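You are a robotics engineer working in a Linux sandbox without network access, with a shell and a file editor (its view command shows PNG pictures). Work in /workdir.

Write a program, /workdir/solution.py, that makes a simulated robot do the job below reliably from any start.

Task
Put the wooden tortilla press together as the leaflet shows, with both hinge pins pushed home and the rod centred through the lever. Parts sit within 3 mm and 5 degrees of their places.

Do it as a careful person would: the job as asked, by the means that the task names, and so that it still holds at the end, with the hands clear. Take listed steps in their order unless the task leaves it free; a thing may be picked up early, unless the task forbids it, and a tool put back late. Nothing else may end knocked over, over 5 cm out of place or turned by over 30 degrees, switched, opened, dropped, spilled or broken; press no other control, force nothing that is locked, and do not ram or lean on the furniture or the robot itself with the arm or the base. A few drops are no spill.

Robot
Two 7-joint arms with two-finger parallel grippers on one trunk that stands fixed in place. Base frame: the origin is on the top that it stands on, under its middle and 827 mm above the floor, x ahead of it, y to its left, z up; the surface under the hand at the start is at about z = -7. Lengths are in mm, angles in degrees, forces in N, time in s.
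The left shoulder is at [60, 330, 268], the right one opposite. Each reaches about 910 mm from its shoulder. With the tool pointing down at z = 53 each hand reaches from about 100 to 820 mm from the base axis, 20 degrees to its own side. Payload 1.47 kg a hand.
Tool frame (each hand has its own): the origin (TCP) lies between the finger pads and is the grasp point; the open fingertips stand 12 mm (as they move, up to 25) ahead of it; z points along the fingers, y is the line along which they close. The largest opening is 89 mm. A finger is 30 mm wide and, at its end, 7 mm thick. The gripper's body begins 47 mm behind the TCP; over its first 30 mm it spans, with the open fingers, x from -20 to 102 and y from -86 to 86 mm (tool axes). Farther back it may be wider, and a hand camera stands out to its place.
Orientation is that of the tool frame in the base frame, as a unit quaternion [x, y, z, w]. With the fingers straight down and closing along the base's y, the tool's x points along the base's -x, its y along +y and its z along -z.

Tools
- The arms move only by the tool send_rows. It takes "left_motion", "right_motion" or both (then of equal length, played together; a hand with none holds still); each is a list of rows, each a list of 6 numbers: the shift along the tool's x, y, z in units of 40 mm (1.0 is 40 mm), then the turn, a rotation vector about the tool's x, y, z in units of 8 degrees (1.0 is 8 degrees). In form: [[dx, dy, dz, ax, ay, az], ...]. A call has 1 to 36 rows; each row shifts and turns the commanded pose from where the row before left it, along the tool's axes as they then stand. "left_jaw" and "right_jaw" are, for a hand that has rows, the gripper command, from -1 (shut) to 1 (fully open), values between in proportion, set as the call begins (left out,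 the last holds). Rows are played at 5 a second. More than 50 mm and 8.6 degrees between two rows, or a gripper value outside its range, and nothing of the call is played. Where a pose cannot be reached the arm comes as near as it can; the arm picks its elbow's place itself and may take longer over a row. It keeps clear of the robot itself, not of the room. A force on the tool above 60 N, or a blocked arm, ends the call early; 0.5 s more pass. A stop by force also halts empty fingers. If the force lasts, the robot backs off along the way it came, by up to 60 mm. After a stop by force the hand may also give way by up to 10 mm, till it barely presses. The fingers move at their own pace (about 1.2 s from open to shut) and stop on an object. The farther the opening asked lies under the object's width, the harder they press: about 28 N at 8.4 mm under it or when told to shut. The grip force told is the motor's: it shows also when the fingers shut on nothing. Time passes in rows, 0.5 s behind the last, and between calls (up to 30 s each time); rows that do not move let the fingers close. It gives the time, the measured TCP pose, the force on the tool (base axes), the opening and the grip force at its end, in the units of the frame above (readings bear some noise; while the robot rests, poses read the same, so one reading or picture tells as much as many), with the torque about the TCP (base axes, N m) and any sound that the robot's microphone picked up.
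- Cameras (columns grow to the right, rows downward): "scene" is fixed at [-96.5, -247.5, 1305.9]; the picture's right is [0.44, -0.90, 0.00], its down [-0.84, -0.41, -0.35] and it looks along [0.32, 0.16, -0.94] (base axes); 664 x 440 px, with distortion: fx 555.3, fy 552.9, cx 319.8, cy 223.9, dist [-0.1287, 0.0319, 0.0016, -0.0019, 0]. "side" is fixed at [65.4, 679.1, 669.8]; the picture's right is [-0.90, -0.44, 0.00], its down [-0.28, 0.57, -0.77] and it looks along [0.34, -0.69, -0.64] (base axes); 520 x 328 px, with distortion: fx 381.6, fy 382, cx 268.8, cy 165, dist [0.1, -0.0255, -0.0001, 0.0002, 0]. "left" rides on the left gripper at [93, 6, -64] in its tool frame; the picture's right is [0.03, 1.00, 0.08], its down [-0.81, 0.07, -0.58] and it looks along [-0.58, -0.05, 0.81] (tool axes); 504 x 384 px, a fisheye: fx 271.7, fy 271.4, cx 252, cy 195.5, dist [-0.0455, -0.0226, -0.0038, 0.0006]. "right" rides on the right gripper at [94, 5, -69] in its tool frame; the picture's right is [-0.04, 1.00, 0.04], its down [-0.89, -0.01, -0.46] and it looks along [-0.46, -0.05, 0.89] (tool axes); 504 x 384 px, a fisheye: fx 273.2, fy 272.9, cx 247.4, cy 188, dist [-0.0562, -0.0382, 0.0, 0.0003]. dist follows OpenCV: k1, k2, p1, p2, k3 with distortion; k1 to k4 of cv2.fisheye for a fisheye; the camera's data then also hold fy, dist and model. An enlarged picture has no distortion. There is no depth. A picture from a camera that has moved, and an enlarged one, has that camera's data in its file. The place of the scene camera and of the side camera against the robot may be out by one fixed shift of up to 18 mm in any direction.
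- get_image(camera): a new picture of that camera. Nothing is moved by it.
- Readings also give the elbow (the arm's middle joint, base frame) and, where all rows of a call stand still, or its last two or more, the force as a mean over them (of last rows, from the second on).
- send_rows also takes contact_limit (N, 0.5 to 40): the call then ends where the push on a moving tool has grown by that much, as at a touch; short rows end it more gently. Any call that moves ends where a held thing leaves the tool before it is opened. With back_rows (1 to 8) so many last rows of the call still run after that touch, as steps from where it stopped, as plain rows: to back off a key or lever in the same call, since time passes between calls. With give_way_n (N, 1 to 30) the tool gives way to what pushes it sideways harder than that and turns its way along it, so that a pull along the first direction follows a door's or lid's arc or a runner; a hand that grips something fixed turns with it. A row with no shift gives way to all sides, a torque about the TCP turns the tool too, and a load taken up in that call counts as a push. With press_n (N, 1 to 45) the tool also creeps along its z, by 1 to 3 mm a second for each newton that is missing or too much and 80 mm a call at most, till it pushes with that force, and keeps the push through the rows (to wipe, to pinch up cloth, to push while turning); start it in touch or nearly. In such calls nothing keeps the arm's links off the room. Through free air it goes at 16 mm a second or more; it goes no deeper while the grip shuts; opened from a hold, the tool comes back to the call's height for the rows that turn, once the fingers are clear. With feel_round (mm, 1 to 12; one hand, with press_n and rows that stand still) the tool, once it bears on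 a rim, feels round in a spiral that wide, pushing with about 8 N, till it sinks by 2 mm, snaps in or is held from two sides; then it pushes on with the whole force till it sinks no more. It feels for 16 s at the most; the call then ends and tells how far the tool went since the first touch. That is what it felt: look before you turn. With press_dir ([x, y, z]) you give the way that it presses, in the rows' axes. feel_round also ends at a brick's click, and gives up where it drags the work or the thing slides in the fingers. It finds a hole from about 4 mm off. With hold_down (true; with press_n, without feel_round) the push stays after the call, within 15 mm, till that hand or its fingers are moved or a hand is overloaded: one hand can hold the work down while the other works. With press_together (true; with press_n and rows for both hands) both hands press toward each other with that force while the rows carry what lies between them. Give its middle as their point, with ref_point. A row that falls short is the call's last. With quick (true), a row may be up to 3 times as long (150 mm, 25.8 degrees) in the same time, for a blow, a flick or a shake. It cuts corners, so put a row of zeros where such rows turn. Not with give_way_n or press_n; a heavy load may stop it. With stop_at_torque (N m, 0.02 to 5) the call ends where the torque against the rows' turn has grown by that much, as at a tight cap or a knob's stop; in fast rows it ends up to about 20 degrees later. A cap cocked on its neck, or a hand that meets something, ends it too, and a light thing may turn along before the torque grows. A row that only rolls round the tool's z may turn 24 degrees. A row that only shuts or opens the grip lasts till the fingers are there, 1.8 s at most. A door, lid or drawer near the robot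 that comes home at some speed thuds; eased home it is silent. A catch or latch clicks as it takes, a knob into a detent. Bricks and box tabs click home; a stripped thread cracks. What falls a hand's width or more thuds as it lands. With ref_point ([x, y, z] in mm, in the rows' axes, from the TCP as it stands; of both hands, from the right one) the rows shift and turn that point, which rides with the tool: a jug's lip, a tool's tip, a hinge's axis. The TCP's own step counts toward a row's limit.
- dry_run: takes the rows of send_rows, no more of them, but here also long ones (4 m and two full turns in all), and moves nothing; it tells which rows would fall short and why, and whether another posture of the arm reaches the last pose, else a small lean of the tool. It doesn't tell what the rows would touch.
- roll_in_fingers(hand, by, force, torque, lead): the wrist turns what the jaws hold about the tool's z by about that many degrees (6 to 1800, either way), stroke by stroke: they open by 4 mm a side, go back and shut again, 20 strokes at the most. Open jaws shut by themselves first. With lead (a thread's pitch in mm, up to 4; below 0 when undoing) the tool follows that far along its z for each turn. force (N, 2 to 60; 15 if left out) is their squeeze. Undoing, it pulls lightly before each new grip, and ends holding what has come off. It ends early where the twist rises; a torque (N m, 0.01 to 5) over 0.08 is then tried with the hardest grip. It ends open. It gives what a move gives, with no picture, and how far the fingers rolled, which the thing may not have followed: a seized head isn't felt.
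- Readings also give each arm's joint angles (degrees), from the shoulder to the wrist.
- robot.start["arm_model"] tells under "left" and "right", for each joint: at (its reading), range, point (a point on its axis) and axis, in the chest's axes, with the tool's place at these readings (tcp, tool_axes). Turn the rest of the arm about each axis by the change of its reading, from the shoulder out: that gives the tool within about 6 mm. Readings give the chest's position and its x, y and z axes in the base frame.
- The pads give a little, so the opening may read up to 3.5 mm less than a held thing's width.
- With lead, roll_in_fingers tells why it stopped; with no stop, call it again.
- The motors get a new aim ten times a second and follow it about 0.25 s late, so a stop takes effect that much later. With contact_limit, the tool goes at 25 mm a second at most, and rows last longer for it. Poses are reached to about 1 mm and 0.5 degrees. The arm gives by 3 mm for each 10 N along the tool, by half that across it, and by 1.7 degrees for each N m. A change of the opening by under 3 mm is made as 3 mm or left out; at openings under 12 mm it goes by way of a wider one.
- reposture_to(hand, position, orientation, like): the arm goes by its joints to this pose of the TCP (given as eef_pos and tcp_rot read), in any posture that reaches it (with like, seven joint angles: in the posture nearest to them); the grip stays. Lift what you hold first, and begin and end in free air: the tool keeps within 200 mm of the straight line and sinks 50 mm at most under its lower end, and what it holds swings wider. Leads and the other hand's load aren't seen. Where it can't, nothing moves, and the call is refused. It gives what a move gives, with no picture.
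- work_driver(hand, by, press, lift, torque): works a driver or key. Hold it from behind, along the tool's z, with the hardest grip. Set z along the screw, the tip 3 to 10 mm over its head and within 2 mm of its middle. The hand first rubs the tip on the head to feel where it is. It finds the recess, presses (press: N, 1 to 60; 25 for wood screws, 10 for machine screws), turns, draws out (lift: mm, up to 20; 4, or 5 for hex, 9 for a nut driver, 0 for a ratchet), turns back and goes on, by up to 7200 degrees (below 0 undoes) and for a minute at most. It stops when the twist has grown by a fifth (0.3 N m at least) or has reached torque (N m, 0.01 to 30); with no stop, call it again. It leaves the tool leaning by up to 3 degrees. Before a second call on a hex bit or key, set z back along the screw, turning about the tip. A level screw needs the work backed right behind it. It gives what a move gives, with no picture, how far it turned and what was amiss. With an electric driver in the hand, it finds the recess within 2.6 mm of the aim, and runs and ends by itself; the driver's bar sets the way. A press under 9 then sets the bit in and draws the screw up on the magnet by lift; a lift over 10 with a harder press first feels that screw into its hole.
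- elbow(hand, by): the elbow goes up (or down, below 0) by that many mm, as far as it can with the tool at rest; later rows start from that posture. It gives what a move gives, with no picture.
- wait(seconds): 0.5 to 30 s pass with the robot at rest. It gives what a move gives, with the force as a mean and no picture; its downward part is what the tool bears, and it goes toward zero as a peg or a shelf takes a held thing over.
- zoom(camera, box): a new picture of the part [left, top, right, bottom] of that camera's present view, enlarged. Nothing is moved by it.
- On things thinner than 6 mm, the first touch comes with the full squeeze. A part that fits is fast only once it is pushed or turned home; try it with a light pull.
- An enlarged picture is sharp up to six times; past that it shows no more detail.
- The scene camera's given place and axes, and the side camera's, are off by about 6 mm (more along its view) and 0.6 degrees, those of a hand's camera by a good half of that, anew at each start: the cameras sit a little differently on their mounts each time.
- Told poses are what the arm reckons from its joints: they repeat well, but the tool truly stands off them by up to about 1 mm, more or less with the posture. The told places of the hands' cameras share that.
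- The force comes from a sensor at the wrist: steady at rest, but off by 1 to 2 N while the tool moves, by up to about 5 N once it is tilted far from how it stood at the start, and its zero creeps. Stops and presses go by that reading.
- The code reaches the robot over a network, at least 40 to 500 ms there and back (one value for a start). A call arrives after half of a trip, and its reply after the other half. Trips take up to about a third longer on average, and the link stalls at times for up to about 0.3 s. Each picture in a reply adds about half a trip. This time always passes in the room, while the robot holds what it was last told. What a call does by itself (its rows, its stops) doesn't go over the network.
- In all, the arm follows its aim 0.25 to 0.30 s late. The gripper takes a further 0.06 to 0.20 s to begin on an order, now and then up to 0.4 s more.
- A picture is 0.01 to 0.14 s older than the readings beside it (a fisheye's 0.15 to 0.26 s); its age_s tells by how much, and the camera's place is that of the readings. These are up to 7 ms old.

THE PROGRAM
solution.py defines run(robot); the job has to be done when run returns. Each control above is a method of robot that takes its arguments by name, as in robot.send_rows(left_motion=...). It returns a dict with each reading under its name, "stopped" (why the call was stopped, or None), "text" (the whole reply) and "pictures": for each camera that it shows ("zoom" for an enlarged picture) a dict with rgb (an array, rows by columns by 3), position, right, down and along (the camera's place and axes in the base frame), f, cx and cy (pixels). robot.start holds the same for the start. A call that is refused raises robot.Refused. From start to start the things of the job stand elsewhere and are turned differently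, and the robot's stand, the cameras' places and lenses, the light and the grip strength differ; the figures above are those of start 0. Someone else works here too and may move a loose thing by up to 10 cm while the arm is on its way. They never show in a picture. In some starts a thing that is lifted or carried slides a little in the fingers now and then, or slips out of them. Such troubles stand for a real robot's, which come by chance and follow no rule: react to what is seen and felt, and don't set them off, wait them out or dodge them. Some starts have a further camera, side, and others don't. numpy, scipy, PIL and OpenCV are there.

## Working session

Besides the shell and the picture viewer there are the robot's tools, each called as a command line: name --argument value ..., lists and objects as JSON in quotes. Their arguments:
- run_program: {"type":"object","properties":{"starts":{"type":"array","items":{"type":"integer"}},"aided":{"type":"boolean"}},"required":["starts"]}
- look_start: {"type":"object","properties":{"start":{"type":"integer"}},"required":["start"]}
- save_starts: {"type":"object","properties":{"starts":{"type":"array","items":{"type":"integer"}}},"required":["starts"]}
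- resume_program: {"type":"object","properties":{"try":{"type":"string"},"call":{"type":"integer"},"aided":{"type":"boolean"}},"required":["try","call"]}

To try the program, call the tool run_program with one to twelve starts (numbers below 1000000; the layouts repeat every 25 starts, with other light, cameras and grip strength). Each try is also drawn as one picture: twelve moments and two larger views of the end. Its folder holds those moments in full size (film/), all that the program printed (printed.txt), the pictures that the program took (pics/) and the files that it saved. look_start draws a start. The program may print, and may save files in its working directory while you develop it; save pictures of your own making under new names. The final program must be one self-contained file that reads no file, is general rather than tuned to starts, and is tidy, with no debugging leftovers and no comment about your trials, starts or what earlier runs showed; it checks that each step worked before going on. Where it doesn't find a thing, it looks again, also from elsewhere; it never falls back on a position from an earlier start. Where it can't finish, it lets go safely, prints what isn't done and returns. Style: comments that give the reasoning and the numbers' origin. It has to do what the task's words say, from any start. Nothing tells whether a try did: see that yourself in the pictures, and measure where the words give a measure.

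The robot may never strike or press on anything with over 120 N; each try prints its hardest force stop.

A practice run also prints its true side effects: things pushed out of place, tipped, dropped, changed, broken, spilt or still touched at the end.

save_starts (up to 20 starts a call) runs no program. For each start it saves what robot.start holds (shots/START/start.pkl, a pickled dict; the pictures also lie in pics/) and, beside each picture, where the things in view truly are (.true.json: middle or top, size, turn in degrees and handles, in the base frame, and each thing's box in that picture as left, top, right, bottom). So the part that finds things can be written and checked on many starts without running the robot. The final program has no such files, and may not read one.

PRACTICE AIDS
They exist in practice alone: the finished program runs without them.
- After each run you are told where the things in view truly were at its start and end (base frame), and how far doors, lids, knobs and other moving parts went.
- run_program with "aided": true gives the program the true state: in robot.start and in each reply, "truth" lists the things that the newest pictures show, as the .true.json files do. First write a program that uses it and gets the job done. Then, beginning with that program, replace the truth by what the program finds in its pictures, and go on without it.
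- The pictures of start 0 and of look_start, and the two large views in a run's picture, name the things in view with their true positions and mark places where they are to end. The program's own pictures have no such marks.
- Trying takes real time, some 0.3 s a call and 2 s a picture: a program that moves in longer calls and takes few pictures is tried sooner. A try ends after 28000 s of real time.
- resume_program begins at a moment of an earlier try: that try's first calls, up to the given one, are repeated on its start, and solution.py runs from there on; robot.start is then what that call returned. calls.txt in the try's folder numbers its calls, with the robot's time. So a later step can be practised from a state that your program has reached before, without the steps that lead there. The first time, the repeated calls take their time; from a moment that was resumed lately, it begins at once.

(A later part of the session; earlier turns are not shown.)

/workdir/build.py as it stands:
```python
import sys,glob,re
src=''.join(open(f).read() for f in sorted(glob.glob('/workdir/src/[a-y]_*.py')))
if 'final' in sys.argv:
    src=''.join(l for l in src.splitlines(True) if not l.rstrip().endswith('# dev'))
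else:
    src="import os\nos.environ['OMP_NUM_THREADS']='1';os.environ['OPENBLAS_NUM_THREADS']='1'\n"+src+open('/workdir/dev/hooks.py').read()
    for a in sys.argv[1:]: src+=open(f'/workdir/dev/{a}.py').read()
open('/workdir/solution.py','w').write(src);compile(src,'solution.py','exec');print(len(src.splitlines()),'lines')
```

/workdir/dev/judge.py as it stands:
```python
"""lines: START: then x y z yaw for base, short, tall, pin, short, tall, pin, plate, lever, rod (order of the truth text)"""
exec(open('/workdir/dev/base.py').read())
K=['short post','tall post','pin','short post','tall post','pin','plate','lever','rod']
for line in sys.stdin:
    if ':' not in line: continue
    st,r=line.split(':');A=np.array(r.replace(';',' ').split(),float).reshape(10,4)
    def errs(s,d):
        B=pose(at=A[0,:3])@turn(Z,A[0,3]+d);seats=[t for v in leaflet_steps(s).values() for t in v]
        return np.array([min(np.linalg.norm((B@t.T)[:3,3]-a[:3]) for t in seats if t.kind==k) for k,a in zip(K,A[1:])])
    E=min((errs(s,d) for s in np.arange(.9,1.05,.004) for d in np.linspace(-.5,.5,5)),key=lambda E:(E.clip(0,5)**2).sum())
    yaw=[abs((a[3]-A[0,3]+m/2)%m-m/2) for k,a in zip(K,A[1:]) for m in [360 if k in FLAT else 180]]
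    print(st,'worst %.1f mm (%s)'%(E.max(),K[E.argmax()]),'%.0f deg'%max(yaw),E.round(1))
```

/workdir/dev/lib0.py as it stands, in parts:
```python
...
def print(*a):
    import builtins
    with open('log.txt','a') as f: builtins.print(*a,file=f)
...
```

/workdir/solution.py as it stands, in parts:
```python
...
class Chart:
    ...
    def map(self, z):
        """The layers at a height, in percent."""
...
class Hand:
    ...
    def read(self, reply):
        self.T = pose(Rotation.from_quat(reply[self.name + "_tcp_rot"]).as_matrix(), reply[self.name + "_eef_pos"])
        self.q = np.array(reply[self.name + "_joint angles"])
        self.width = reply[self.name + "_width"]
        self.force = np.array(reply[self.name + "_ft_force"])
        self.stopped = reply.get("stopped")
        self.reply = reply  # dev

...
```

```bash
cd /workdir && python build.py final && md5sum solution.py && diff solution.py runs/045_start186/solution.py; rm -rf /tmp/src_049 && cp -r src /tmp/src_049
python - <<'E'
import ast,re,collections
s=open('/workdir/solution.py').read();t=ast.parse(s)
words=collections.Counter(re.findall(r'[A-Za-z_]\w*',s))
for n in ast.walk(t):
    if isinstance(n,(ast.FunctionDef,ast.ClassDef)) and words[n.name]<2: print('unused def',n.name)
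    if isinstance(n,(ast.Import,ast.ImportFrom)):
        for a in n.names:
            if words[a.asname or a.name]<2: print('unused import',a.name)
for n in t.body:
    if isinstance(n,ast.Assign):
        for x in ast.walk(n.targets[0]):
            if isinstance(x,ast.Name) and words[x.id]<2: print('unused const',x.id)
print(max(map(len,s.splitlines())))
import importlib.util
sp=importlib.util.spec_from_file_location('sol','/workdir/solution.py');m=importlib.util.module_from_spec(sp);sp.loader.exec_module(m);print(m.run)
E
grep -nE "truth|open\(|pickle|imwrite|note\(|show\(|# dev|traceback|trial|start [0-9]|earlier run" solution.py; grep -n "print(" solution.py
```

```text
2534 lines
a45fdd4eb387dd27f195ad868af14dc0  solution.py
9a10
> from scipy.optimize import least_squares
120
<function run at 0x7f0daa848540>
2533:        print("Gave up:", trouble)
2534:        print("Not done:", "; ".join(job.undone()) or "the last check of the finished press")
```

run_program --starts '[203,204,205,206,207,208]'

```text
start 203: the program ran to its end; ended at 1015 s after 684 calls; force stops 0; side effects: none; picture: runs/049_start203/film.png
truly, at the start (base frame, mm): press base middle [369.0, 65.0, 20.0], turned -82.0 degrees; short hinge post middle [289.0, -325.0, 28.0], turned -163.0 degrees; tall lever post middle [350.0, -277.0, 50.0], turned -170.0 degrees; hinge pin middle [434.0, 351.0, 12.0], turned -90.0 degrees; short hinge post middle [522.0, -304.0, 28.0], turned 20.0 degrees; tall lever post middle [595.0, -267.0, 12.0], turned -140.0 degrees; hinge pin middle [466.0, -229.0, 12.0], turned 138.0 degrees; pressing plate middle [235.0, 284.0, 27.0], turned 95.0 degrees; press lever middle [395.0, -95.0, 16.0], turned 105.0 degrees; lever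 rod middle [244.0, -250.0, 18.0], turned -84.0 degrees; tortilla press board middle [341.0, 35.0, 7.0], turned -84.0 degrees; tortilla press leaflet middle [691.0, -37.0, 128.0], turned -86.0 degrees
truly, at the end (base frame, mm): press base middle [370.0, 65.0, 20.0], turned -82.0 degrees; short hinge post middle [467.0, 145.0, 40.0], turned -82.0 degrees; tall lever post middle [259.0, 72.0, 61.0], turned -82.0 degrees; hinge pin middle [468.0, 143.0, 47.0], turned 98.0 degrees; short hinge post middle [485.0, 14.0, 40.0], turned -82.0 degrees; tall lever post middle [265.0, 28.0, 61.0], turned 98.0 degrees; hinge pin middle [485.0, 17.0, 47.0], turned -83.0 degrees; pressing plate middle [389.0, 68.0, 57.0], turned -82.0 degrees; press lever middle [369.0, 66.0, 90.0], turned -81.0 degrees; lever rod middle [262.0, 50.0, 89.0], turned -82.0 degrees

start 204: the simulator could not run this start; take another

start 205: the program ran to its end; ended at 1193 s after 764 calls; force stops 0; side effects: none; picture: runs/049_start205/film.png
truly, at the start (base frame, mm): press base middle [372.0, 31.0, 20.0], turned -90.0 degrees; short hinge post middle [492.0, -347.0, 29.0], turned -146.0 degrees; tall lever post middle [525.0, -279.0, 51.0], turned 70.0 degrees; hinge pin middle [467.0, 364.0, 12.0], turned 177.0 degrees; short hinge post middle [231.0, -158.0, 29.0], turned -171.0 degrees; tall lever post middle [212.0, -300.0, 41.0], turned -162.0 degrees; hinge pin middle [371.0, -252.0, 12.0], turned 124.0 degrees; pressing plate middle [285.0, 282.0, 28.0], turned 8.0 degrees; press lever middle [405.0, -131.0, 16.0], turned 109.0 degrees; lever rod middle [257.0, -267.0, 19.0], turned -88.0 degrees; tortilla press leaflet middle [719.0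, 67.0, 128.0], turned -81.0 degrees; tortilla press board middle [375.0, 12.0, 8.0], turned -88.0 degrees
truly, at the end (base frame, mm): press base middle [373.0, 30.0, 20.0], turned -90.0 degrees; short hinge post middle [481.0, 97.0, 41.0], turned -90.0 degrees; tall lever post middle [263.0, 53.0, 62.0], turned 90.0 degrees; hinge pin middle [481.0, 94.0, 47.0], turned 89.0 degrees; short hinge post middle [481.0, -37.0, 41.0], turned -90.0 degrees; tall lever post middle [263.0, 8.0, 62.0], turned 90.0 degrees; hinge pin middle [480.0, -34.0, 48.0], turned -90.0 degrees; pressing plate middle [392.0, 30.0, 57.0], turned -90.0 degrees; press lever middle [372.0, 31.0, 91.0], turned -90.0 degrees; lever rod middle [263.0, 31.0, 90.0], turned -90.0 degrees

start 206: the program ran to its end; ended at 1146 s after 708 calls; force stops 0; side effects: none; picture: runs/049_start206/film.png
truly, at the start (base frame, mm): press base middle [346.0, -65.0, 14.0], turned -98.0 degrees; short hinge post middle [521.0, -417.0, 13.0], turned -138.0 degrees; tall lever post middle [193.0, -264.0, 33.0], turned 85.0 degrees; hinge pin middle [563.0, 271.0, 5.0], turned -158.0 degrees; short hinge post middle [522.0, -144.0, 22.0], turned -1.0 degrees; tall lever post middle [439.0, -267.0, 42.0], turned 80.0 degrees; hinge pin middle [416.0, -333.0, 6.0], turned 151.0 degrees; pressing plate middle [343.0, 210.0, 21.0], turned 12.0 degrees; press lever middle [379.0, -205.0, 10.0], turned 86.0 degrees; lever rod middle [241.0, -299.0, 12.0], turned 84.0 degrees; tortilla press board middle [386.0, -52.0, 2.0], turned -96.0 degrees; tortilla press leaflet middle [738.0, 3.0, 123.0], turned -106.0 degrees
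truly, at the end (base frame, mm): press base middle [347.0, -65.0, 14.0], turned -98.0 degrees; short hinge post middle [439.0, -142.0, 33.0], turned -98.0 degrees; tall lever post middle [241.0, -71.0, 53.0], turned 82.0 degrees; hinge pin middle [456.0, -20.0, 39.0], turned 82.0 degrees; short hinge post middle [456.0, -17.0, 33.0], turned -98.0 degrees; tall lever post middle [247.0, -29.0, 53.0], turned 82.0 degrees; hinge pin middle [439.0, -140.0, 40.0], turned -98.0 degrees; pressing plate middle [365.0, -67.0, 49.0], turned -99.0 degrees; press lever middle [345.0, -65.0, 80.0], turned -98.0 degrees; lever rod middle [244.0, -51.0, 80.0], turned -98.0 degrees

start 207: the program ran to its end; ended at 1803 s after 1069 calls; force stops 0; side effects: none; picture: runs/049_start207/film.png
truly, at the start (base frame, mm): press base middle [335.0, -31.0, 19.0], turned -95.0 degrees; short hinge post middle [492.0, -119.0, 28.0], turned 0.0 degrees; tall lever post middle [495.0, -45.0, 49.0], turned -171.0 degrees; hinge pin middle [441.0, 95.0, 11.0], turned 117.0 degrees; short hinge post middle [493.0, -197.0, 28.0], turned 174.0 degrees; tall lever post middle [391.0, -359.0, 49.0], turned -103.0 degrees; hinge pin middle [250.0, -250.0, 11.0], turned 106.0 degrees; pressing plate middle [290.0, 158.0, 27.0], turned -99.0 degrees; press lever middle [342.0, -182.0, 15.0], turned 78.0 degrees; lever rod middle [195.0, -298.0, 18.0], turned -95.0 degrees; tortilla press leaflet middle [702.0, -103.0, 126.0], turned -106.0 degrees; tortilla press board middle [345.0, -32.0, 6.0], turned -95.0 degrees
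truly, at the end (base frame, mm): press base middle [337.0, -30.0, 19.0], turned -95.0 degrees; short hinge post middle [441.0, -105.0, 39.0], turned 84.0 degrees; tall lever post middle [229.0, 2.0, 61.0], turned -95.0 degrees; hinge pin middle [441.0, -102.0, 46.0], turned -96.0 degrees; short hinge post middle [451.0, 29.0, 39.0], turned -95.0 degrees; tall lever post middle [225.0, -43.0, 61.0], turned -95.0 degrees; hinge pin middle [451.0, 27.0, 46.0], turned 85.0 degrees; pressing plate middle [356.0, -31.0, 56.0], turned -94.0 degrees; press lever middle [337.0, -30.0, 90.0], turned -95.0 degrees; lever rod middle [226.0, -20.0, 89.0], turned -95.0 degrees

start 208: the program ran to its end; ended at 1015 s after 673 calls; force stops 0; side effects: none; picture: runs/049_start208/film.png
truly, at the start (base frame, mm): press base middle [398.0, 57.0, 23.0], turned 104.0 degrees; short hinge post middle [249.0, -346.0, 32.0], turned 78.0 degrees; tall lever post middle [569.0, -159.0, 9.0], turned -2.0 degrees; hinge pin middle [497.0, 226.0, 13.0], turned -151.0 degrees; short hinge post middle [406.0, -347.0, 32.0], turned -143.0 degrees; tall lever post middle [421.0, -233.0, 52.0], turned -132.0 degrees; hinge pin middle [462.0, -123.0, 16.0], turned -3.0 degrees; pressing plate middle [337.0, 249.0, 31.0], turned 87.0 degrees; press lever middle [290.0, -122.0, 19.0], turned 59.0 degrees; lever rod middle [254.0, -260.0, 22.0], turned 94.0 degrees; tortilla press leaflet middle [690.0, 66.0, 132.0], turned -82.0 degrees; tortilla press board middle [357.0, 11.0, 11.0], turned -86.0 degrees
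truly, at the end (base frame, mm): press base middle [399.0, 56.0, 23.0], turned 104.0 degrees; short hinge post middle [314.0, -32.0, 43.0], turned 104.0 degrees; tall lever post middle [496.0, 103.0, 64.0], turned 104.0 degrees; hinge pin middle [283.0, 90.0, 50.0], turned 104.0 degrees; short hinge post middle [283.0, 92.0, 43.0], turned -76.0 degrees; tall lever post middle [506.0, 61.0, 64.0], turned -76.0 degrees; hinge pin middle [313.0, -29.0, 50.0], turned -76.0 degrees; pressing plate middle [380.0, 52.0, 59.0], turned 105.0 degrees; press lever middle [401.0, 57.0, 91.0], turned 104.0 degrees; lever rod middle [501.0, 83.0, 90.0], turned 104.0 degrees
truly, parts that move: mill setting screw turns from 0 (shut) to 180 (open) degrees: 136.3 at the start, 136.3 to 136.3 on the way, 136.3 at the end
```

```bash
cd /workdir && python dev/judge.py <<'E'
203: 370 65 20 -82; 467 145 40 -82; 259 72 61 -82; 468 143 47 98; 485 14 40 -82; 265 28 61 98; 485 17 47 -83; 389 68 57 -82; 369 66 90 -81; 262 50 89 -82
205: 373 30 20 -90; 481 97 41 -90; 263 53 62 90; 481 94 47 89; 481 -37 41 -90; 263 8 62 90; 480 -34 48 -90; 392 30 57 -90; 372 31 91 -90; 263 31 90 -90
206: 347 -65 14 -98; 439 -142 33 -98; 241 -71 53 82; 456 -20 39 82; 456 -17 33 -98; 247 -29 53 82; 439 -140 40 -98; 365 -67 49 -99; 345 -65 80 -98; 244 -51 80 -98
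207: 337 -30 19 -95; 441 -105 39 84; 229 2 61 -95; 441 -102 46 -96; 451 29 39 -95; 225 -43 61 -95; 451 27 46 85; 356 -31 56 -94; 337 -30 90 -95; 226 -20 89 -95
208: 399 56 23 104; 314 -32 43 104; 496 103 64 104; 283 90 50 104; 283 92 43 -76; 506 61 64 -76; 313 -29 50 -76; 380 52 59 105; 401 57 91 104; 501 83 90 104
E
wc -c runs/049_*/printed.txt; python dev/calls.py runs/049_*; cat dev/calls.py
```

```text
203 worst 1.4 mm (lever) 1 deg [0.6 0.8 1.2 0.9 0.8 1.  0.5 1.4 1.2]
205 worst 1.6 mm (pin) 1 deg [1.1 0.4 1.6 0.4 0.3 1.1 0.7 1.3 0.9]
206 worst 1.5 mm (pin) 1 deg [0.4 0.9 1.5 1.2 1.  1.5 0.8 0.7 1.3]
207 worst 2.3 mm (pin) 1 deg [1.  1.2 1.  1.  0.9 2.3 1.1 1.8 2. ]
208 worst 1.4 mm (rod) 1 deg [0.5 0.7 1.  0.6 0.7 0.8 1.  0.8 1.4]
0 runs/049_start203/printed.txt
0 runs/049_start205/printed.txt
0 runs/049_start206/printed.txt
0 runs/049_start207/printed.txt
0 runs/049_start208/printed.txt
0 total
runs/049_start203 1015.1 surveys at [(2, '5.5', 'ww', 32)]
runs/049_start205 1193.2 surveys at [(2, '5.3', 'ww', 32), (530, '837.8', 'wZRRwZww', 28)]
runs/049_start206 1145.6 surveys at [(2, '4.7', 'ww', 32)]
runs/049_start207 1803.1 surveys at [(2, '5.8', 'ww', 32), (109, '176.8', 'ssssswws', 28), (211, '337.7', 'Zsssssww', 28), (441, '698.1', 'ssssswws', 28)]
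runs/049_start208 1015.1 surveys at [(2, '5.3', 'ww', 32)]
import sys
for run in sys.argv[1:]:
    L=[l.split() for l in open(f'{run}/calls.txt')]
    m={'wait':'w','reposture_to':'R','send_rows':'s','zoom':'Z','dry_run':'d'}
    s=''.join(m.get(l[3],'?') for l in L)
    import re
    print(run,L[-1][1],'surveys at',[(x.start(),L[x.start()][1],s[max(0,x.start()-8):x.start()],x.group().count('Z')) for x in re.finditer(r'(R+s?wZ+){20,}',s)])
```

run_program --starts '[210,211,212,213,214,215,216]'

```text
start 210: the program ran to its end; ended at 917 s after 646 calls; force stops 0; side effects: none; picture: runs/050_start210/film.png
truly, at the start (base frame, mm): press base middle [340.0, 3.0, 23.0], turned -96.0 degrees; short hinge post middle [353.0, -299.0, 32.0], turned 140.0 degrees; tall lever post middle [201.0, -200.0, 54.0], turned -137.0 degrees; hinge pin middle [461.0, 334.0, 15.0], turned -149.0 degrees; short hinge post middle [501.0, -380.0, 32.0], turned -112.0 degrees; tall lever post middle [435.0, -338.0, 54.0], turned -35.0 degrees; hinge pin middle [509.0, -153.0, 15.0], turned -93.0 degrees; pressing plate middle [301.0, 225.0, 31.0], turned -6.0 degrees; press lever middle [352.0, -149.0, 19.0], turned 90.0 degrees; lever rod middle [233.0, -299.0, 22.0], turned 92.0 degrees; tortilla press leaflet middle [713.0, 22.0, 131.0], turned -85.0 degrees; tortilla press board middle [349.0, -16.0, 11.0], turned -88.0 degrees
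truly, at the end (base frame, mm): press base middle [341.0, 3.0, 23.0], turned -96.0 degrees; short hinge post middle [442.0, -75.0, 44.0], turned -96.0 degrees; tall lever post middle [228.0, -9.0, 66.0], turned -96.0 degrees; hinge pin middle [455.0, 57.0, 51.0], turned 85.0 degrees; short hinge post middle [456.0, 59.0, 44.0], turned 85.0 degrees; tall lever post middle [233.0, 36.0, 66.0], turned 84.0 degrees; hinge pin middle [442.0, -72.0, 51.0], turned -96.0 degrees; pressing plate middle [359.0, 1.0, 61.0], turned -96.0 degrees; press lever middle [341.0, 3.0, 95.0], turned -96.0 degrees; lever rod middle [231.0, 15.0, 94.0], turned 84.0 degrees

start 211: the program ran to its end; ended at 1726 s after 791 calls; force stops 0; side effects: none; picture: runs/050_start211/film.png
truly, at the start (base frame, mm): press base middle [331.0, 29.0, 13.0], turned -88.0 degrees; short hinge post middle [265.0, -251.0, 22.0], turned 47.0 degrees; tall lever post middle [416.0, -315.0, 42.0], turned -117.0 degrees; hinge pin middle [468.0, 175.0, 4.0], turned -136.0 degrees; short hinge post middle [505.0, -28.0, 12.0], turned 114.0 degrees; tall lever post middle [326.0, -262.0, 42.0], turned -127.0 degrees; hinge pin middle [176.0, -333.0, -3.0], turned 62.0 degrees; pressing plate middle [230.0, 263.0, 21.0], turned 11.0 degrees; press lever middle [355.0, -101.0, 10.0], turned 99.0 degrees; lever rod middle [230.0, -245.0, 12.0], turned -86.0 degrees; tortilla press board middle [329.0, 23.0, 2.0], turned -86.0 degrees; tortilla press leaflet middle [688.0, -17.0, 123.0], turned -74.0 degrees
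truly, at the end (base frame, mm): press base middle [332.0, 32.0, 13.0], turned -87.0 degrees; short hinge post middle [438.0, -25.0, 33.0], turned -88.0 degrees; tall lever post middle [416.0, -314.0, 42.0], turned -117.0 degrees; hinge pin middle [437.0, -22.0, 39.0], turned -88.0 degrees; short hinge post middle [431.0, 101.0, 33.0], turned -87.0 degrees; tall lever post middle [327.0, -261.0, 42.0], turned -127.0 degrees; hinge pin middle [176.0, -333.0, -3.0], turned 62.0 degrees; pressing plate middle [350.0, 34.0, 49.0], turned -87.0 degrees; press lever middle [356.0, -101.0, 10.0], turned 99.0 degrees; lever rod middle [230.0, -245.0, 12.0], turned -86.0 degrees
truly, parts that move: mill setting screw turns from 0 (shut) to 180 (open) degrees: 74.8 at the start, 74.8 to 74.8 on the way, 74.8 at the end
Gave up: the pin lies otherwise than thought
Not done: hinge pins pushed home; tall posts in the close-set mortises; lever between the tall posts; rod centred through the lever

start 212: the program ran to its end; ended at 1304 s after 829 calls; force stops 0; side effects: none; picture: runs/050_start212/film.png
truly, at the start (base frame, mm): press base middle [368.0, 1.0, 21.0], turned -76.0 degrees; short hinge post middle [250.0, -358.0, 30.0], turned -75.0 degrees; tall lever post middle [542.0, -304.0, 42.0], turned 14.0 degrees; hinge pin middle [439.0, 143.0, 14.0], turned -176.0 degrees; short hinge post middle [551.0, -79.0, 9.0], turned -15.0 degrees; tall lever post middle [338.0, -358.0, 52.0], turned 161.0 degrees; hinge pin middle [418.0, -359.0, 14.0], turned -100.0 degrees; pressing plate middle [398.0, 278.0, 29.0], turned -175.0 degrees; press lever middle [298.0, -173.0, 17.0], turned 97.0 degrees; lever rod middle [241.0, -273.0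, 20.0], turned -89.0 degrees; tortilla press leaflet middle [675.0, 11.0, 129.0], turned -91.0 degrees; tortilla press board middle [363.0, 3.0, 9.0], turned -89.0 degrees
truly, at the end (base frame, mm): press base middle [368.0, 6.0, 21.0], turned -75.0 degrees; short hinge post middle [455.0, 98.0, 42.0], turned -74.0 degrees; tall lever post middle [257.0, -1.0, 63.0], turned 105.0 degrees; hinge pin middle [456.0, 95.0, 49.0], turned 106.0 degrees; short hinge post middle [489.0, -31.0, 42.0], turned 104.0 degrees; tall lever post middle [268.0, -44.0, 63.0], turned -75.0 degrees; hinge pin middle [489.0, -28.0, 49.0], turned -76.0 degrees; pressing plate middle [387.0, 11.0, 58.0], turned -75.0 degrees; press lever middle [367.0, 5.0, 92.0], turned -75.0 degrees; lever rod middle [263.0, -22.0, 91.0], turned -75.0 degrees

start 213: the program ran to its end; ended at 1155 s after 757 calls; force stops 0; side effects: none; picture: runs/050_start213/film.png
truly, at the start (base frame, mm): press base middle [346.0, -5.0, 15.0], turned -86.0 degrees; short hinge post middle [484.0, -235.0, 24.0], turned -82.0 degrees; tall lever post middle [478.0, -176.0, 46.0], turned 58.0 degrees; hinge pin middle [402.0, 268.0, 7.0], turned 14.0 degrees; short hinge post middle [407.0, -358.0, 24.0], turned 111.0 degrees; tall lever post middle [219.0, -312.0, 46.0], turned 132.0 degrees; hinge pin middle [361.0, -362.0, 7.0], turned -105.0 degrees; pressing plate middle [264.0, 234.0, 23.0], turned -14.0 degrees; press lever middle [305.0, -169.0, 11.0], turned 74.0 degrees; lever rod middle [245.0, -290.0, 14.0], turned -86.0 degrees; tortilla press board middle [356.0, -4.0, 3.0], turned -86.0 degrees; tortilla press leaflet middle [670.0, 2.0, 123.0], turned -87.0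 degrees
truly, at the end (base frame, mm): press base middle [347.0, -5.0, 15.0], turned -86.0 degrees; short hinge post middle [460.0, -66.0, 36.0], turned -86.0 degrees; tall lever post middle [235.0, 11.0, 58.0], turned 94.0 degrees; hinge pin middle [452.0, 66.0, 43.0], turned 94.0 degrees; short hinge post middle [452.0, 69.0, 36.0], turned -86.0 degrees; tall lever post middle [237.0, -34.0, 58.0], turned -86.0 degrees; hinge pin middle [459.0, -63.0, 42.0], turned -86.0 degrees; pressing plate middle [366.0, -4.0, 53.0], turned -87.0 degrees; press lever middle [346.0, -5.0, 86.0], turned -87.0 degrees; lever rod middle [235.0, -11.0, 86.0], turned -87.0 degrees

start 214: the program ran to its end; ended at 1609 s after 1005 calls; force stops 0; side effects: none; picture: runs/050_start214/film.png
truly, at the start (base frame, mm): press base middle [400.0, 42.0, 19.0], turned 98.0 degrees; short hinge post middle [480.0, -277.0, 27.0], turned 123.0 degrees; tall lever post middle [410.0, -197.0, 49.0], turned 150.0 degrees; hinge pin middle [196.0, 122.0, 11.0], turned -79.0 degrees; short hinge post middle [407.0, -77.0, 27.0], turned -64.0 degrees; tall lever post middle [437.0, -306.0, 49.0], turned -25.0 degrees; hinge pin middle [321.0, -262.0, 11.0], turned 34.0 degrees; pressing plate middle [344.0, 292.0, 26.0], turned -94.0 degrees; press lever middle [363.0, -157.0, 15.0], turned 96.0 degrees; lever rod middle [234.0, -270.0, 17.0], turned 92.0 degrees; tortilla press board middle [351.0, 4.0, 6.0], turned -88.0 degrees; tortilla press leaflet middle [678.0, 25.0, 127.0], turned -84.0 degrees
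truly, at the end (base frame, mm): press base middle [399.0, 40.0, 19.0], turned 98.0 degrees; short hinge post middle [285.0, 90.0, 39.0], turned -82.0 degrees; tall lever post middle [510.0, 34.0, 60.0], turned 98.0 degrees; hinge pin middle [303.0, -37.0, 46.0], turned -82.0 degrees; short hinge post middle [303.0, -40.0, 39.0], turned -82.0 degrees; tall lever post middle [504.0, 77.0, 60.0], turned 98.0 degrees; hinge pin middle [285.0, 87.0, 45.0], turned 98.0 degrees; pressing plate middle [381.0, 38.0, 55.0], turned 99.0 degrees; press lever middle [401.0, 41.0, 88.0], turned 97.0 degrees; lever rod middle [507.0, 55.0, 88.0], turned 98.0 degrees

start 215: the program ran to its end; ended at 1563 s after 937 calls; force stops 0; side effects: none; picture: runs/050_start215/film.png
truly, at the start (base frame, mm): press base middle [349.0, -4.0, 21.0], turned -95.0 degrees; short hinge post middle [498.0, -237.0, 29.0], turned 147.0 degrees; tall lever post middle [243.0, -186.0, 50.0], turned -47.0 degrees; hinge pin middle [510.0, 101.0, 10.0], turned 110.0 degrees; short hinge post middle [176.0, -195.0, 20.0], turned -67.0 degrees; tall lever post middle [549.0, -168.0, 21.0], turned -147.0 degrees; hinge pin middle [401.0, -338.0, 13.0], turned -89.0 degrees; pressing plate middle [332.0, 295.0, 28.0], turned 36.0 degrees; press lever middle [334.0, -141.0, 17.0], turned 74.0 degrees; lever rod middle [222.0, -257.0, 20.0], turned 89.0 degrees; tortilla press leaflet middle [669.0, -110.0, 129.0], turned -87.0 degrees; tortilla press board middle [348.0, 10.0, 9.0], turned -91.0 degrees
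truly, at the end (base frame, mm): press base middle [351.0, -5.0, 21.0], turned -95.0 degrees; short hinge post middle [461.0, 50.0, 41.0], turned -95.0 degrees; tall lever post middle [242.0, -16.0, 62.0], turned -96.0 degrees; hinge pin middle [461.0, 48.0, 47.0], turned 84.0 degrees; short hinge post middle [449.0, -79.0, 41.0], turned -95.0 degrees; tall lever post middle [246.0, 27.0, 62.0], turned 85.0 degrees; hinge pin middle [449.0, -76.0, 47.0], turned -95.0 degrees; pressing plate middle [369.0, -6.0, 57.0], turned -95.0 degrees; press lever middle [350.0, -4.0, 90.0], turned -96.0 degrees; lever rod middle [244.0, 6.0, 89.0], turned 84.0 degrees
truly, parts that move: nutcracker lever turns from 0 (shut) to 100 (open) degrees: 100 at the start, 100 to 100 on the way, 100 at the end

start 216: the program ran to its end; ended at 1053 s after 671 calls; force stops 0; side effects: none; picture: runs/050_start216/film.png
truly, at the start (base frame, mm): press base middle [314.0, 100.0, 23.0], turned -82.0 degrees; short hinge post middle [484.0, -174.0, 32.0], turned 156.0 degrees; tall lever post middle [368.0, -92.0, 54.0], turned 167.0 degrees; hinge pin middle [500.0, 204.0, 16.0], turned 35.0 degrees; short hinge post middle [481.0, -297.0, 32.0], turned -58.0 degrees; tall lever post middle [402.0, -150.0, 54.0], turned -108.0 degrees; hinge pin middle [283.0, -111.0, 16.0], turned -10.0 degrees; pressing plate middle [319.0, 344.0, 31.0], turned -84.0 degrees; press lever middle [325.0, -324.0, 19.0], turned -78.0 degrees; lever rod middle [281.0, -232.0, 22.0], turned 98.0 degrees; tortilla press board middle [370.0, 60.0, 11.0], turned -82.0 degrees; tortilla press leaflet middle [734.0, 65.0, 131.0], turned -85.0 degrees
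truly, at the end (base frame, mm): press base middle [314.0, 99.0, 23.0], turned -82.0 degrees; short hinge post middle [431.0, 47.0, 44.0], turned 96.0 degrees; tall lever post middle [201.0, 106.0, 66.0], turned -82.0 degrees; hinge pin middle [431.0, 50.0, 51.0], turned -84.0 degrees; short hinge post middle [413.0, 180.0, 44.0], turned 98.0 degrees; tall lever post middle [207.0, 62.0, 66.0], turned -82.0 degrees; hinge pin middle [413.0, 178.0, 51.0], turned 98.0 degrees; pressing plate middle [333.0, 102.0, 61.0], turned -82.0 degrees; press lever middle [312.0, 100.0, 95.0], turned -81.0 degrees; lever rod middle [204.0, 84.0, 94.0], turned -82.0 degrees
```

```bash
cd /workdir && python dev/judge.py <<'E'
210: 341 3 23 -96; 442 -75 44 -96; 228 -9 66 -96; 455 57 51 85; 456 59 44 85; 233 36 66 84; 442 -72 51 -96; 359 1 61 -96; 341 3 95 -96; 231 15 94 84
212: 368 6 21 -75; 455 98 42 -74; 257 -1 63 105; 456 95 49 106; 489 -31 42 104; 268 -44 63 -75; 489 -28 49 -76; 387 11 58 -75; 367 5 92 -75; 263 -22 91 -75
213: 347 -5 15 -86; 460 -66 36 -86; 235 11 58 94; 452 66 43 94; 452 69 36 -86; 237 -34 58 -86; 459 -63 42 -86; 366 -4 53 -87; 346 -5 86 -87; 235 -11 86 -87
214: 399 40 19 98; 285 90 39 -82; 510 34 60 98; 303 -37 46 -82; 303 -40 39 -82; 504 77 60 98; 285 87 45 98; 381 38 55 99; 401 41 88 97; 507 55 88 98
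215: 351 -5 21 -95; 461 50 41 -95; 242 -16 62 -96; 461 48 47 84; 449 -79 41 -95; 246 27 62 85; 449 -76 47 -95; 369 -6 57 -95; 350 -4 90 -96; 244 6 89 84
216: 314 99 23 -82; 431 47 44 96; 201 106 66 -82; 431 50 51 -84; 413 180 44 98; 207 62 66 -82; 413 178 51 98; 333 102 61 -82; 312 100 95 -81; 204 84 94 -82
E
python dev/calls.py runs/050_*; ls runs/050_start211/pics | wc -l; cat dev/v_calls.py; cat dev/t_fin.py
```

```text
210 worst 2.0 mm (lever) 1 deg [1.  1.1 1.8 0.4 0.7 1.4 1.8 2.  1. ]
212 worst 1.3 mm (pin) 1 deg [0.5 0.4 0.5 1.  0.3 1.3 0.1 1.1 0.8]
213 worst 1.9 mm (pin) 1 deg [0.7 0.5 0.7 0.3 0.7 1.9 1.  0.9 1.5]
214 worst 1.5 mm (plate) 1 deg [0.7 1.3 1.1 0.5 1.2 1.3 1.5 0.9 1.2]
215 worst 1.8 mm (pin) 1 deg [0.7 1.2 1.8 0.8 1.1 1.5 1.3 1.2 1.7]
216 worst 1.5 mm (lever) 2 deg [0.4 0.7 0.6 0.4 0.7 1.3 0.9 1.5 0.5]
runs/050_start210 917.1 surveys at [(2, '5.4', 'ww', 32)]
runs/050_start211 1725.5 surveys at [(2, '6.4', 'ww', 32), (369, '780.2', 'dRddwwww', 30), (492, '1099.0', 'dRddwwww', 28), (583, '1270.6', 'RwZRwZww', 26), (701, '1549.1', 'RwZRwZww', 26)]
runs/050_start212 1303.7 surveys at [(2, '5.3', 'ww', 32), (630, '1006.0', 'swZRwZww', 28)]
runs/050_start213 1155.2 surveys at [(2, '4.5', 'ww', 32), (460, '715.5', 'Zsssssww', 28)]
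runs/050_start214 1608.7 surveys at [(2, '5.6', 'ww', 32), (109, '168.8', 'ssssRsww', 28), (687, '1110.5', 'ssssswsw', 28), (849, '1365.7', 'ZZssswws', 28)]
runs/050_start215 1562.8 surveys at [(2, '5.5', 'ww', 32), (489, '825.6', 'sssRRRww', 28)]
runs/050_start216 1052.5 surveys at [(2, '5.5', 'ww', 32)]
406
"""RUN OUT call... : montage of the last zooms up to those calls"""
import glob,os,sys,cv2,numpy as np
run,out=sys.argv[1:3];N=int(os.environ.get('N',2))
L=[l.split() for l in open(f'{run}/calls.txt')]
Z=[int(l[0]) for l in L if l[3]=='zoom']
fs=sorted(glob.glob(f'{run}/pics/*_zoom.png'),key=lambda f:int(os.path.basename(f).split('_')[0]))
tiles=[]
for c in map(int,sys.argv[3:]):
    k=max(i for i,z in enumerate(Z) if z<=c)
    for i in range(k-N+1,k+1):
        im=cv2.imread(fs[i]);s=min(400/im.shape[1],330/im.shape[0]);im=cv2.resize(im,None,fx=s,fy=s,interpolation=cv2.INTER_AREA)
        t=np.zeros((330,400,3),np.uint8);t[:im.shape[0],:im.shape[1]]=im;cv2.putText(t,f'{Z[i]} {os.path.basename(fs[i])[:-9]}',(4,16),0,.55,(0,255,255),2);tiles.append(t)
while len(tiles)%4: tiles.append(0*tiles[0])
cv2.imwrite(out,np.vstack([np.hstack(tiles[i:i+4]) for i in range(0,len(tiles),4)]))
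"""first survey of a final-build run, from its pics"""
exec(open('/workdir/dev/base.py').read())
note=print
class R: pass
def pics(run):
    L=[l.split() for l in open(f'/workdir/runs/{run}/calls.txt')]
    Z=[int(l[0]) for l in L if l[3]=='zoom']
    fs=sorted(glob.glob(f'/workdir/runs/{run}/pics/*_zoom.png'),key=lambda f:int(os.path.basename(f).split('_')[0]))
    return Z,fs
def pic(f):
    p=json.load(open(f[:-3]+'json'));p['rgb']=cv2.imread(f)[...,::-1];return p
def view_of(h,p):
    tool=camera_pose(p)@inv(h.told_mounts[0]);return View(p,tool@h.mount,[gripper_in_sight(tool,88.7)],h.cast)
def first(run):
    st=run.split('start')[1];r=R();r.start=pickle.load(open(f'/workdir/shots/{st}/start.pkl','rb'));j=Job(r)
    Zs,fs=pics(run);i=0;ov=[];fing={}
    for h in j.hands:
        V=[]
        while len(V)<12:
            if Zs[i+1]==Zs[i]+1:
                P=[pic(f) for f in fs[i:i+2]];fing.setdefault(h.name,[]).append(list(P));h.zoom=lambda *a:P.pop(0);h.mount=h.told_mounts[0];h.calibrate();i+=2
            V.append(view_of(h,pic(fs[i])));i+=1
        ov.append(V)
    return j,ov,fing
if __name__=='__main__':
    for run in sys.argv[1:]:
        print(run);j,ov,fing=first(run)
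        if not os.environ.get('CAL'):
            print(Stocktaking(j.bench,ov).run(),j.bench.scale)
            for x in json.load(open(f'/workdir/shots/{run.split("start")[1]}/pics/000_scene.true.json'))['things']:
                if x['name'] in('press base','tortilla press board'): print(x)
```

View /workdir/runs/050_start211/film.png

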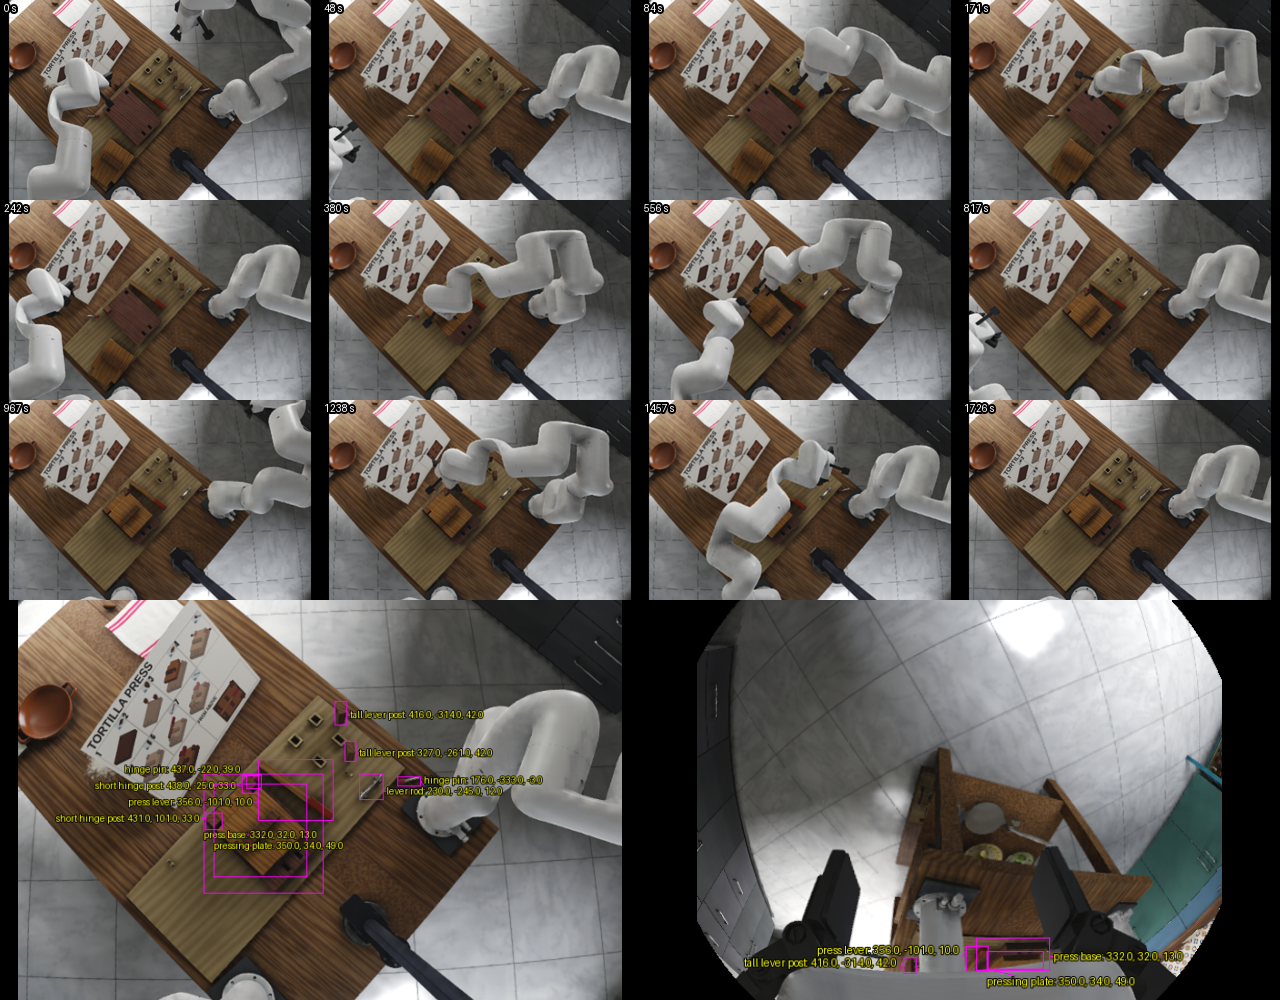

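save_starts --starts '[211]'

```text
shots/211: start.pkl, pics/000_scene.true.json, pics/000_right.true.json, pics/000_left.true.json, pics/000_side.true.json
```

```bash
cd /workdir && python - <<'E'
L=[l.split() for l in open('runs/050_start211/calls.txt')]
m={'wait':'w','reposture_to':'R','send_rows':'s','zoom':'Z','dry_run':'d'}
s=''.join(m.get(l[3],'?') for l in L)
for i in range(300,len(s),50): print(i,L[i][1],s[i:i+50])
E
sed -n '335,372p' runs/050_start211/calls.txt | cut -c1-160; sed -n '755,791p' runs/050_start211/calls.txt | cut -c1-160
```

```text
300 573.9 wRswZRwZsRdRRdsssssssssssssssssssRRwwRswZRwZRRRRRR
350 714.4 swZRRwZsRRddRddwwwwRRswZRwZRwZRwZRwZRwZRwZRwZRwZRw
400 820.9 ZRwZRwZRRRRwZRwZRwZRwZRwZRwZRwZRwZRwZRwZRwZRwZRwZR
450 923.2 wZRwZRwZRRRRRRwZRRwZwwRRwZRRwZsRRddRddwwwwRRswZRwZ
500 1112.2 RwZRwZRwZRwZRwZRwZRwZRwZRwZRwZRRRRwZRwZRwZRwZRwZRw
550 1183.2 ZRwZRwZRwZRwZRwZRwZRwZRwZRwZRwZwwRwZRwZRwZRwZRwZRw
600 1291.5 ZRwZRwZRwZRwZRwZRwZRRRRRwZRwZRwZRwZRwZRwZRwZRwZRwZ
650 1364.6 RwZRwZRwZRwZRRwZwwRRwZRRwZsRRddRddwwRswZRwZRwZRwZw
700 1543.4 wRwZRwZRwZRwZRwZRwZRwZRwZRwZRwZRwZRwZRRRRwZRwZRwZR
750 1621.0 wZRwZRwZRwZRwZRwZRwZRwZRwZRRRRRRwZRRwZRRR
335 647.7 s reposture_to
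336 649.1 s wait
337 650.6 s wait
338 653.0 s reposture_to
339 656.2 s send_rows
340 657.6 s wait
341 658.0 s zoom
342 660.5 s reposture_to
343 662.0 s wait
344 662.4 s zoom
345 696.2 s reposture_to
346 697.9 s reposture_to
347 701.7 s reposture_to
348 705.7 s reposture_to
349 708.1 s reposture_to
350 711.2 s reposture_to
351 714.4 s send_rows
352 715.8 s wait
353 716.2 s zoom
354 722.6 s reposture_to
355 724.5 s reposture_to
356 725.9 s wait
357 726.4 s zoom
358 729.1 s send_rows
359 731.4 s reposture_to
360 736.8 s reposture_to
361 737.2 s dry_run
362 737.7 s dry_run
363 739.1 s reposture_to
364 739.6 s dry_run
365 740.1 s dry_run
366 741.5 s wait
367 743.0 s wait
368 774.5 s wait
369 775.9 s wait
370 780.2 s reposture_to
371 782.7 s reposture_to
372 785.2 s send_rows
755 1625.7 s zoom
756 1628.2 s reposture_to
757 1629.6 s wait
758 1630.1 s zoom
759 1631.8 s reposture_to
760 1633.2 s wait
761 1633.6 s zoom
762 1635.3 s reposture_to
763 1636.7 s wait
764 1637.2 s zoom
765 1639.7 s reposture_to
766 1641.0 s wait
767 1641.6 s zoom
768 1643.3 s reposture_to
769 1644.7 s wait
770 1645.1 s zoom
771 1646.9 s reposture_to
772 1648.3 s wait
773 1648.8 s zoom
774 1651.2 s reposture_to
775 1652.6 s wait
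776 1653.1 s zoom
777 1686.8 s reposture_to
778 1689.7 s reposture_to
779 1692.9 s reposture_to
780 1696.9 s reposture_to
781 1700.1 s reposture_to
782 1702.8 s reposture_to
783 1704.2 s wait
784 1704.6 s zoom
785 1711.5 s reposture_to
786 1713.6 s reposture_to
787 1715.0 s wait
788 1715.4 s zoom
789 1719.4 s reposture_to
790 1722.2 s reposture_to
791 1725.5 s reposture_to
```

```bash
cd /workdir && sed -n 58,225p src/g_plan.py
```

```text
def reach(shape, way):
    """How far a shape reaches from its origin along one of its own directions."""
    return extent(placed(pose(), shape.boxes), way)[1]


def corners(shape, margin):
    """The corners of a box round a shape."""
    return np.array(list(itertools.product(*zip(shape.boxes.min((0, 1)) - margin, shape.boxes.max((0, 1)) + margin))))


def nearest_rest(part):
    """The resting pose with the same side up as a part has."""
    return max(resting_poses(part.kind, part.shape, every=True), key=lambda T: T[2, :3] @ part.T[2, :3])


def holds(part):
    """Where a part can be pinched: the box between the pads, the spot aimed at, a cost, and
    planes (normal, least distance) that the fingertips must not cross."""
    boxes, up = part.shape.boxes, part.T[2, :3]
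    face = boxes[2 * (part.kind == "plate")]
    floor = -reach(part.shape, -up)

    def line(cylinder):
        """A cylinder touches the pads along a line, which has to lie 2.5 mm inside them."""
        return box((cylinder[0, 0] + 3, cylinder[1, 0]), cylinder[1, 1], 2.5)

    if part.kind == "pin":
        # Best with the pads short of the head's inner face: then it goes home in one push.
        neck, (rest,) = face[1, 0], resting_poses("pin", part.shape)
        ground = rest[2, :3], 1.5 - rest[2, 3]
        return [(line(face), (neck - 12, 0, 3.5), 0, [ground, (-X, 1.5 - neck)]),
                (line(face), (neck - 2, 0, 6), 0.5, [ground]),
                *[(line(boxes[1]), (neck + x, 0, 6), 1, [ground, (X, neck + 3)]) for x in (12, 28)]]
    if part.kind == "rod":
        # Off the middle, so that more of it goes in, yet between its cradles; else it lies flat.
        return [(line(face), (side * x, 0, 4), cost, [(up, floor + lowest)]) for side in (-1, 1)
                for x, cost, lowest in ((4, 0, -6), (7, 0, -6), (5, 2, 1), (22, 7, 1))]
    limits = [(up, floor + 2.5), (Z, face[0, 2] + 3)]
    if part.kind == "plate":
        return [(face, face.mean(0), 0, limits)]
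    if part.kind == "lever":
        return [(face, (0, y, 0), abs(y) / 25, limits) for y in range(-76, 77, 19)]
    if up[2] < -0.7:  # a post on its head is laid on one of its sides next
        return [(face, (0, 0, 6), 0, [limits[0]] + [(side, 1 - reach(part.shape, side)) for side in (X, -X, Y, -Y)])]
    top = face[1, 2] - 12
    return [(face, (0, 0, z), (top - z) / 100, limits) for z in np.arange(top, face[0, 2] + 15, -22)]


def grasps(part, step):
    """Ways to pinch a part as it lies, with the tool leaning by multiples of `step` degrees."""
    yaws = (0, 90, 180, 270) if "post" in part.kind else (90, 270) if part.kind == "lever" else (0, 180)
    pin = part.kind == "pin"  # its push takes nearly all the friction that the pads have
    rolls = [turn(X, by) for by in np.arange(-30, 31, 7.5 if pin else step) if part.kind in ROUND or not by]
    rolls += [turn(Y, 90)] * (part.kind == "lever")
    for (face, spot, cost, limits), yaw, roll, pitch in itertools.product(holds(part), yaws, rolls,
                                                                          np.arange(-180, 180, step)):
        G = roll @ turn(Z, yaw) @ DOWN @ turn(Y, pitch)
        if lean(part.T @ G) > STEEPEST:
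            continue
        across = np.abs(G[:3, 1]).argmax()
        width = face[1, across] - face[0, across]
        x, y, z = G[:3, :3].T
        tip = spot + 11 * z - ((spot - face.mean(0)) @ y) * y
        for normal, least in 3 * limits:
            short = least - (tip @ normal - 15.3 * abs(x @ normal) - (width / 2 + 12) * abs(y @ normal))
            way = unit(normal - (normal @ y) * y)
            tip = tip + way * max(short, 0) / max(way @ normal, 0.1)
        G[:3, 3] = tip - fingertip(width) * z
        touching = np.stack(np.meshgrid(*(face[:, i].mean() if i == across else np.linspace(*face[:, i], 40)
                                          for i in range(3))), -1)
        on_pad = (np.abs((touching - tip) @ x) < 15) & (np.abs((touching - tip) @ z + 19.5) < 19.5)
        share = on_pad.mean() * np.diff(face, axis=0).prod() / width / (70 if part.kind in ROUND else 600)  # mm²
        if share > 0.3:
            # A pin that slides back under its push should slide into the pads, not out at their tips.
            yield Grasp(G, width, cost + (2 + 5 * pin) * max(0, 1 - share) + 4 * pin * max(0, -z[0]), True)
    if pin:  # with no room beside it, it is taken by its ends, the pads' lowest corner 1 mm off the ground
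        (rest,), length = resting_poses("pin", part.shape), 2 * reach(part.shape, X)
        for yaw, side, pitch in itertools.product((90, 270), (-1, 1), np.arange(0, STEEPEST, step)):
            G = inv(rest) @ shift(z=4) @ turn(Z, yaw) @ DOWN @ turn(Y, side * pitch)
            yield Grasp(G @ shift(12 * side, 0, 3 - fingertip(length)), length, 5, True)


def pushes(part, way):
    """Ways to set the side of the shut fingers, 7 mm above their tips, behind a round part."""
    for yaw, roll, pitch in itertools.product((0, 180), range(-30, 31, 15), range(-30, 31, 15)):
        G = turn(X, roll) @ turn(Z, yaw) @ DOWN @ turn(Y, pitch)
        G[:3, 3] = -way * (reach(part.shape, -way) + 14.8 / np.cos(np.radians(pitch))) - (fingertip(0) - 7) * G[:3, 2]
        yield Grasp(G, 0, (pitch / 25) ** 2, False)


def tips_on(T):
    """The tool pose, turned as T is, at which the shut fingertips rest on T's origin from above."""
    lowest = np.clip(-20 * T[2, :2], -1, 1) * (13, 7)  # the corner that touches
    return T @ shift(*-lowest, -fingertip(0))


def slides(part):
    """Ways to set the fingertips on a part's top: shut or, better for a round one that rolls away, astride."""
    if part.kind in ROUND:
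        head = part.shape.boxes[0]
        width, height = 1.29 * head[1, 1], 0.77 * head[1, 1]  # the pads' edges touch it 40 degrees to either side
        for yaw, roll, pitch in itertools.product((0, 180), range(-20, 21, 4), range(-40, 41, 10)):
            G = pose(at=head.mean(0)) @ turn(X, roll) @ shift(z=height) @ turn(Z, yaw) @ DOWN @ turn(Y, pitch)
            yield Grasp(G @ shift(13 * np.sign(pitch), 0, -fingertip(width)), width, abs(pitch) / 20, False)
    body = part.solids()[:1]
    top = shift(*body[0, 0, :2], extent(body)[1])
    for yaw, tilt in itertools.product(range(0, 360, 45), [pose()] + [turn(axis, 20) for axis in (X, -X, Y, -Y)]):
        yield Grasp(inv(part.T) @ tips_on(top @ tilt @ turn(Z, yaw) @ DOWN), 0, 8 * (part.kind in ROUND), False)


def way_in(goal):
    """A part's poses from the start of its run to where it is left."""
    return [goal.T @ pose(at=-share * goal.run) for share in (1, 0.5, 0)]


# ---------------------------------------------------------------------------
# Free space: postures, routes and viewpoints
# ---------------------------------------------------------------------------

def between_arms(first, second):
    """What is left between two arms' bulks beyond the robot's own margin of about 20 mm, up to 15 mm."""
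    (balls, solids), (other_balls, other_solids) = first, second
    return min((cdist(balls[:, :3], other_balls[:, :3]) - balls[:, 3:] - other_balls[:, 3]).min(),
               from_balls(solids, other_balls) - 4, from_balls(other_solids, balls) - 4,
               clearance(solids, other_solids, 35) - 20)


class Bench:
    """What is known of the table and the things on it, and the room that they leave."""

    def __init__(self, hands):
        self.hands = hands
        self.table, self.scale, self.shapes = -7.0, 1.0, make_shapes(1.0)
        self.fixed, self.press, self.loose = [], [], []  # press: the base, then what is mounted
        self.at_first = [], []  # the views of the first survey, and the things that they showed
        self.detours = Counter()  # the moves, by kind of part, that did not lead to a seat
        self.doubted = []  # parts that a close look did not find, or that lay where no hand gets
        # The robot's own mast, and the round columns of its arms on their mounting plates.
        self.trunk = placed(pose(), np.array([box(32, 32, (0, 900)), box(62, 62, (0, 40))] + [
            box(x, y, (-30, top)) + (*hand.shoulder[:2], 0) for hand in hands
            for x, y, top in ((72, 42, 330), (42, 72, 330), (81, 66, 1))]))
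        self.parked = {self.other(hand): hand.bulk(hand.parked) for hand in hands}

    @property
    def base(self):
        return self.press[0]

    def other(self, hand):
        return self.hands[hand is self.hands[0]]

    def things(self, without=()):
        return [t for t in self.fixed + self.press + self.loose if t not in without]

    def solids(self, without=()):
        table = placed(shift(z=self.table), np.array([box((-100, 1100), 500, (-40, 0))]))
        return np.concatenate([table, self.trunk] + [t.solids() for t in self.things(without)])

    def put_press(self, T):
        change = T @ inv(self.base.T)
        for thing in self.press:
            thing.T = change @ thing.T

    def seats(self):
        return [seat for seats in leaflet_steps(self.scale).values() for seat in seats]

    def from_seat(self, part, seat):
        return offset(nearest_form(part.kind, self.base.T @ seat.T, part.T), part.T)
```

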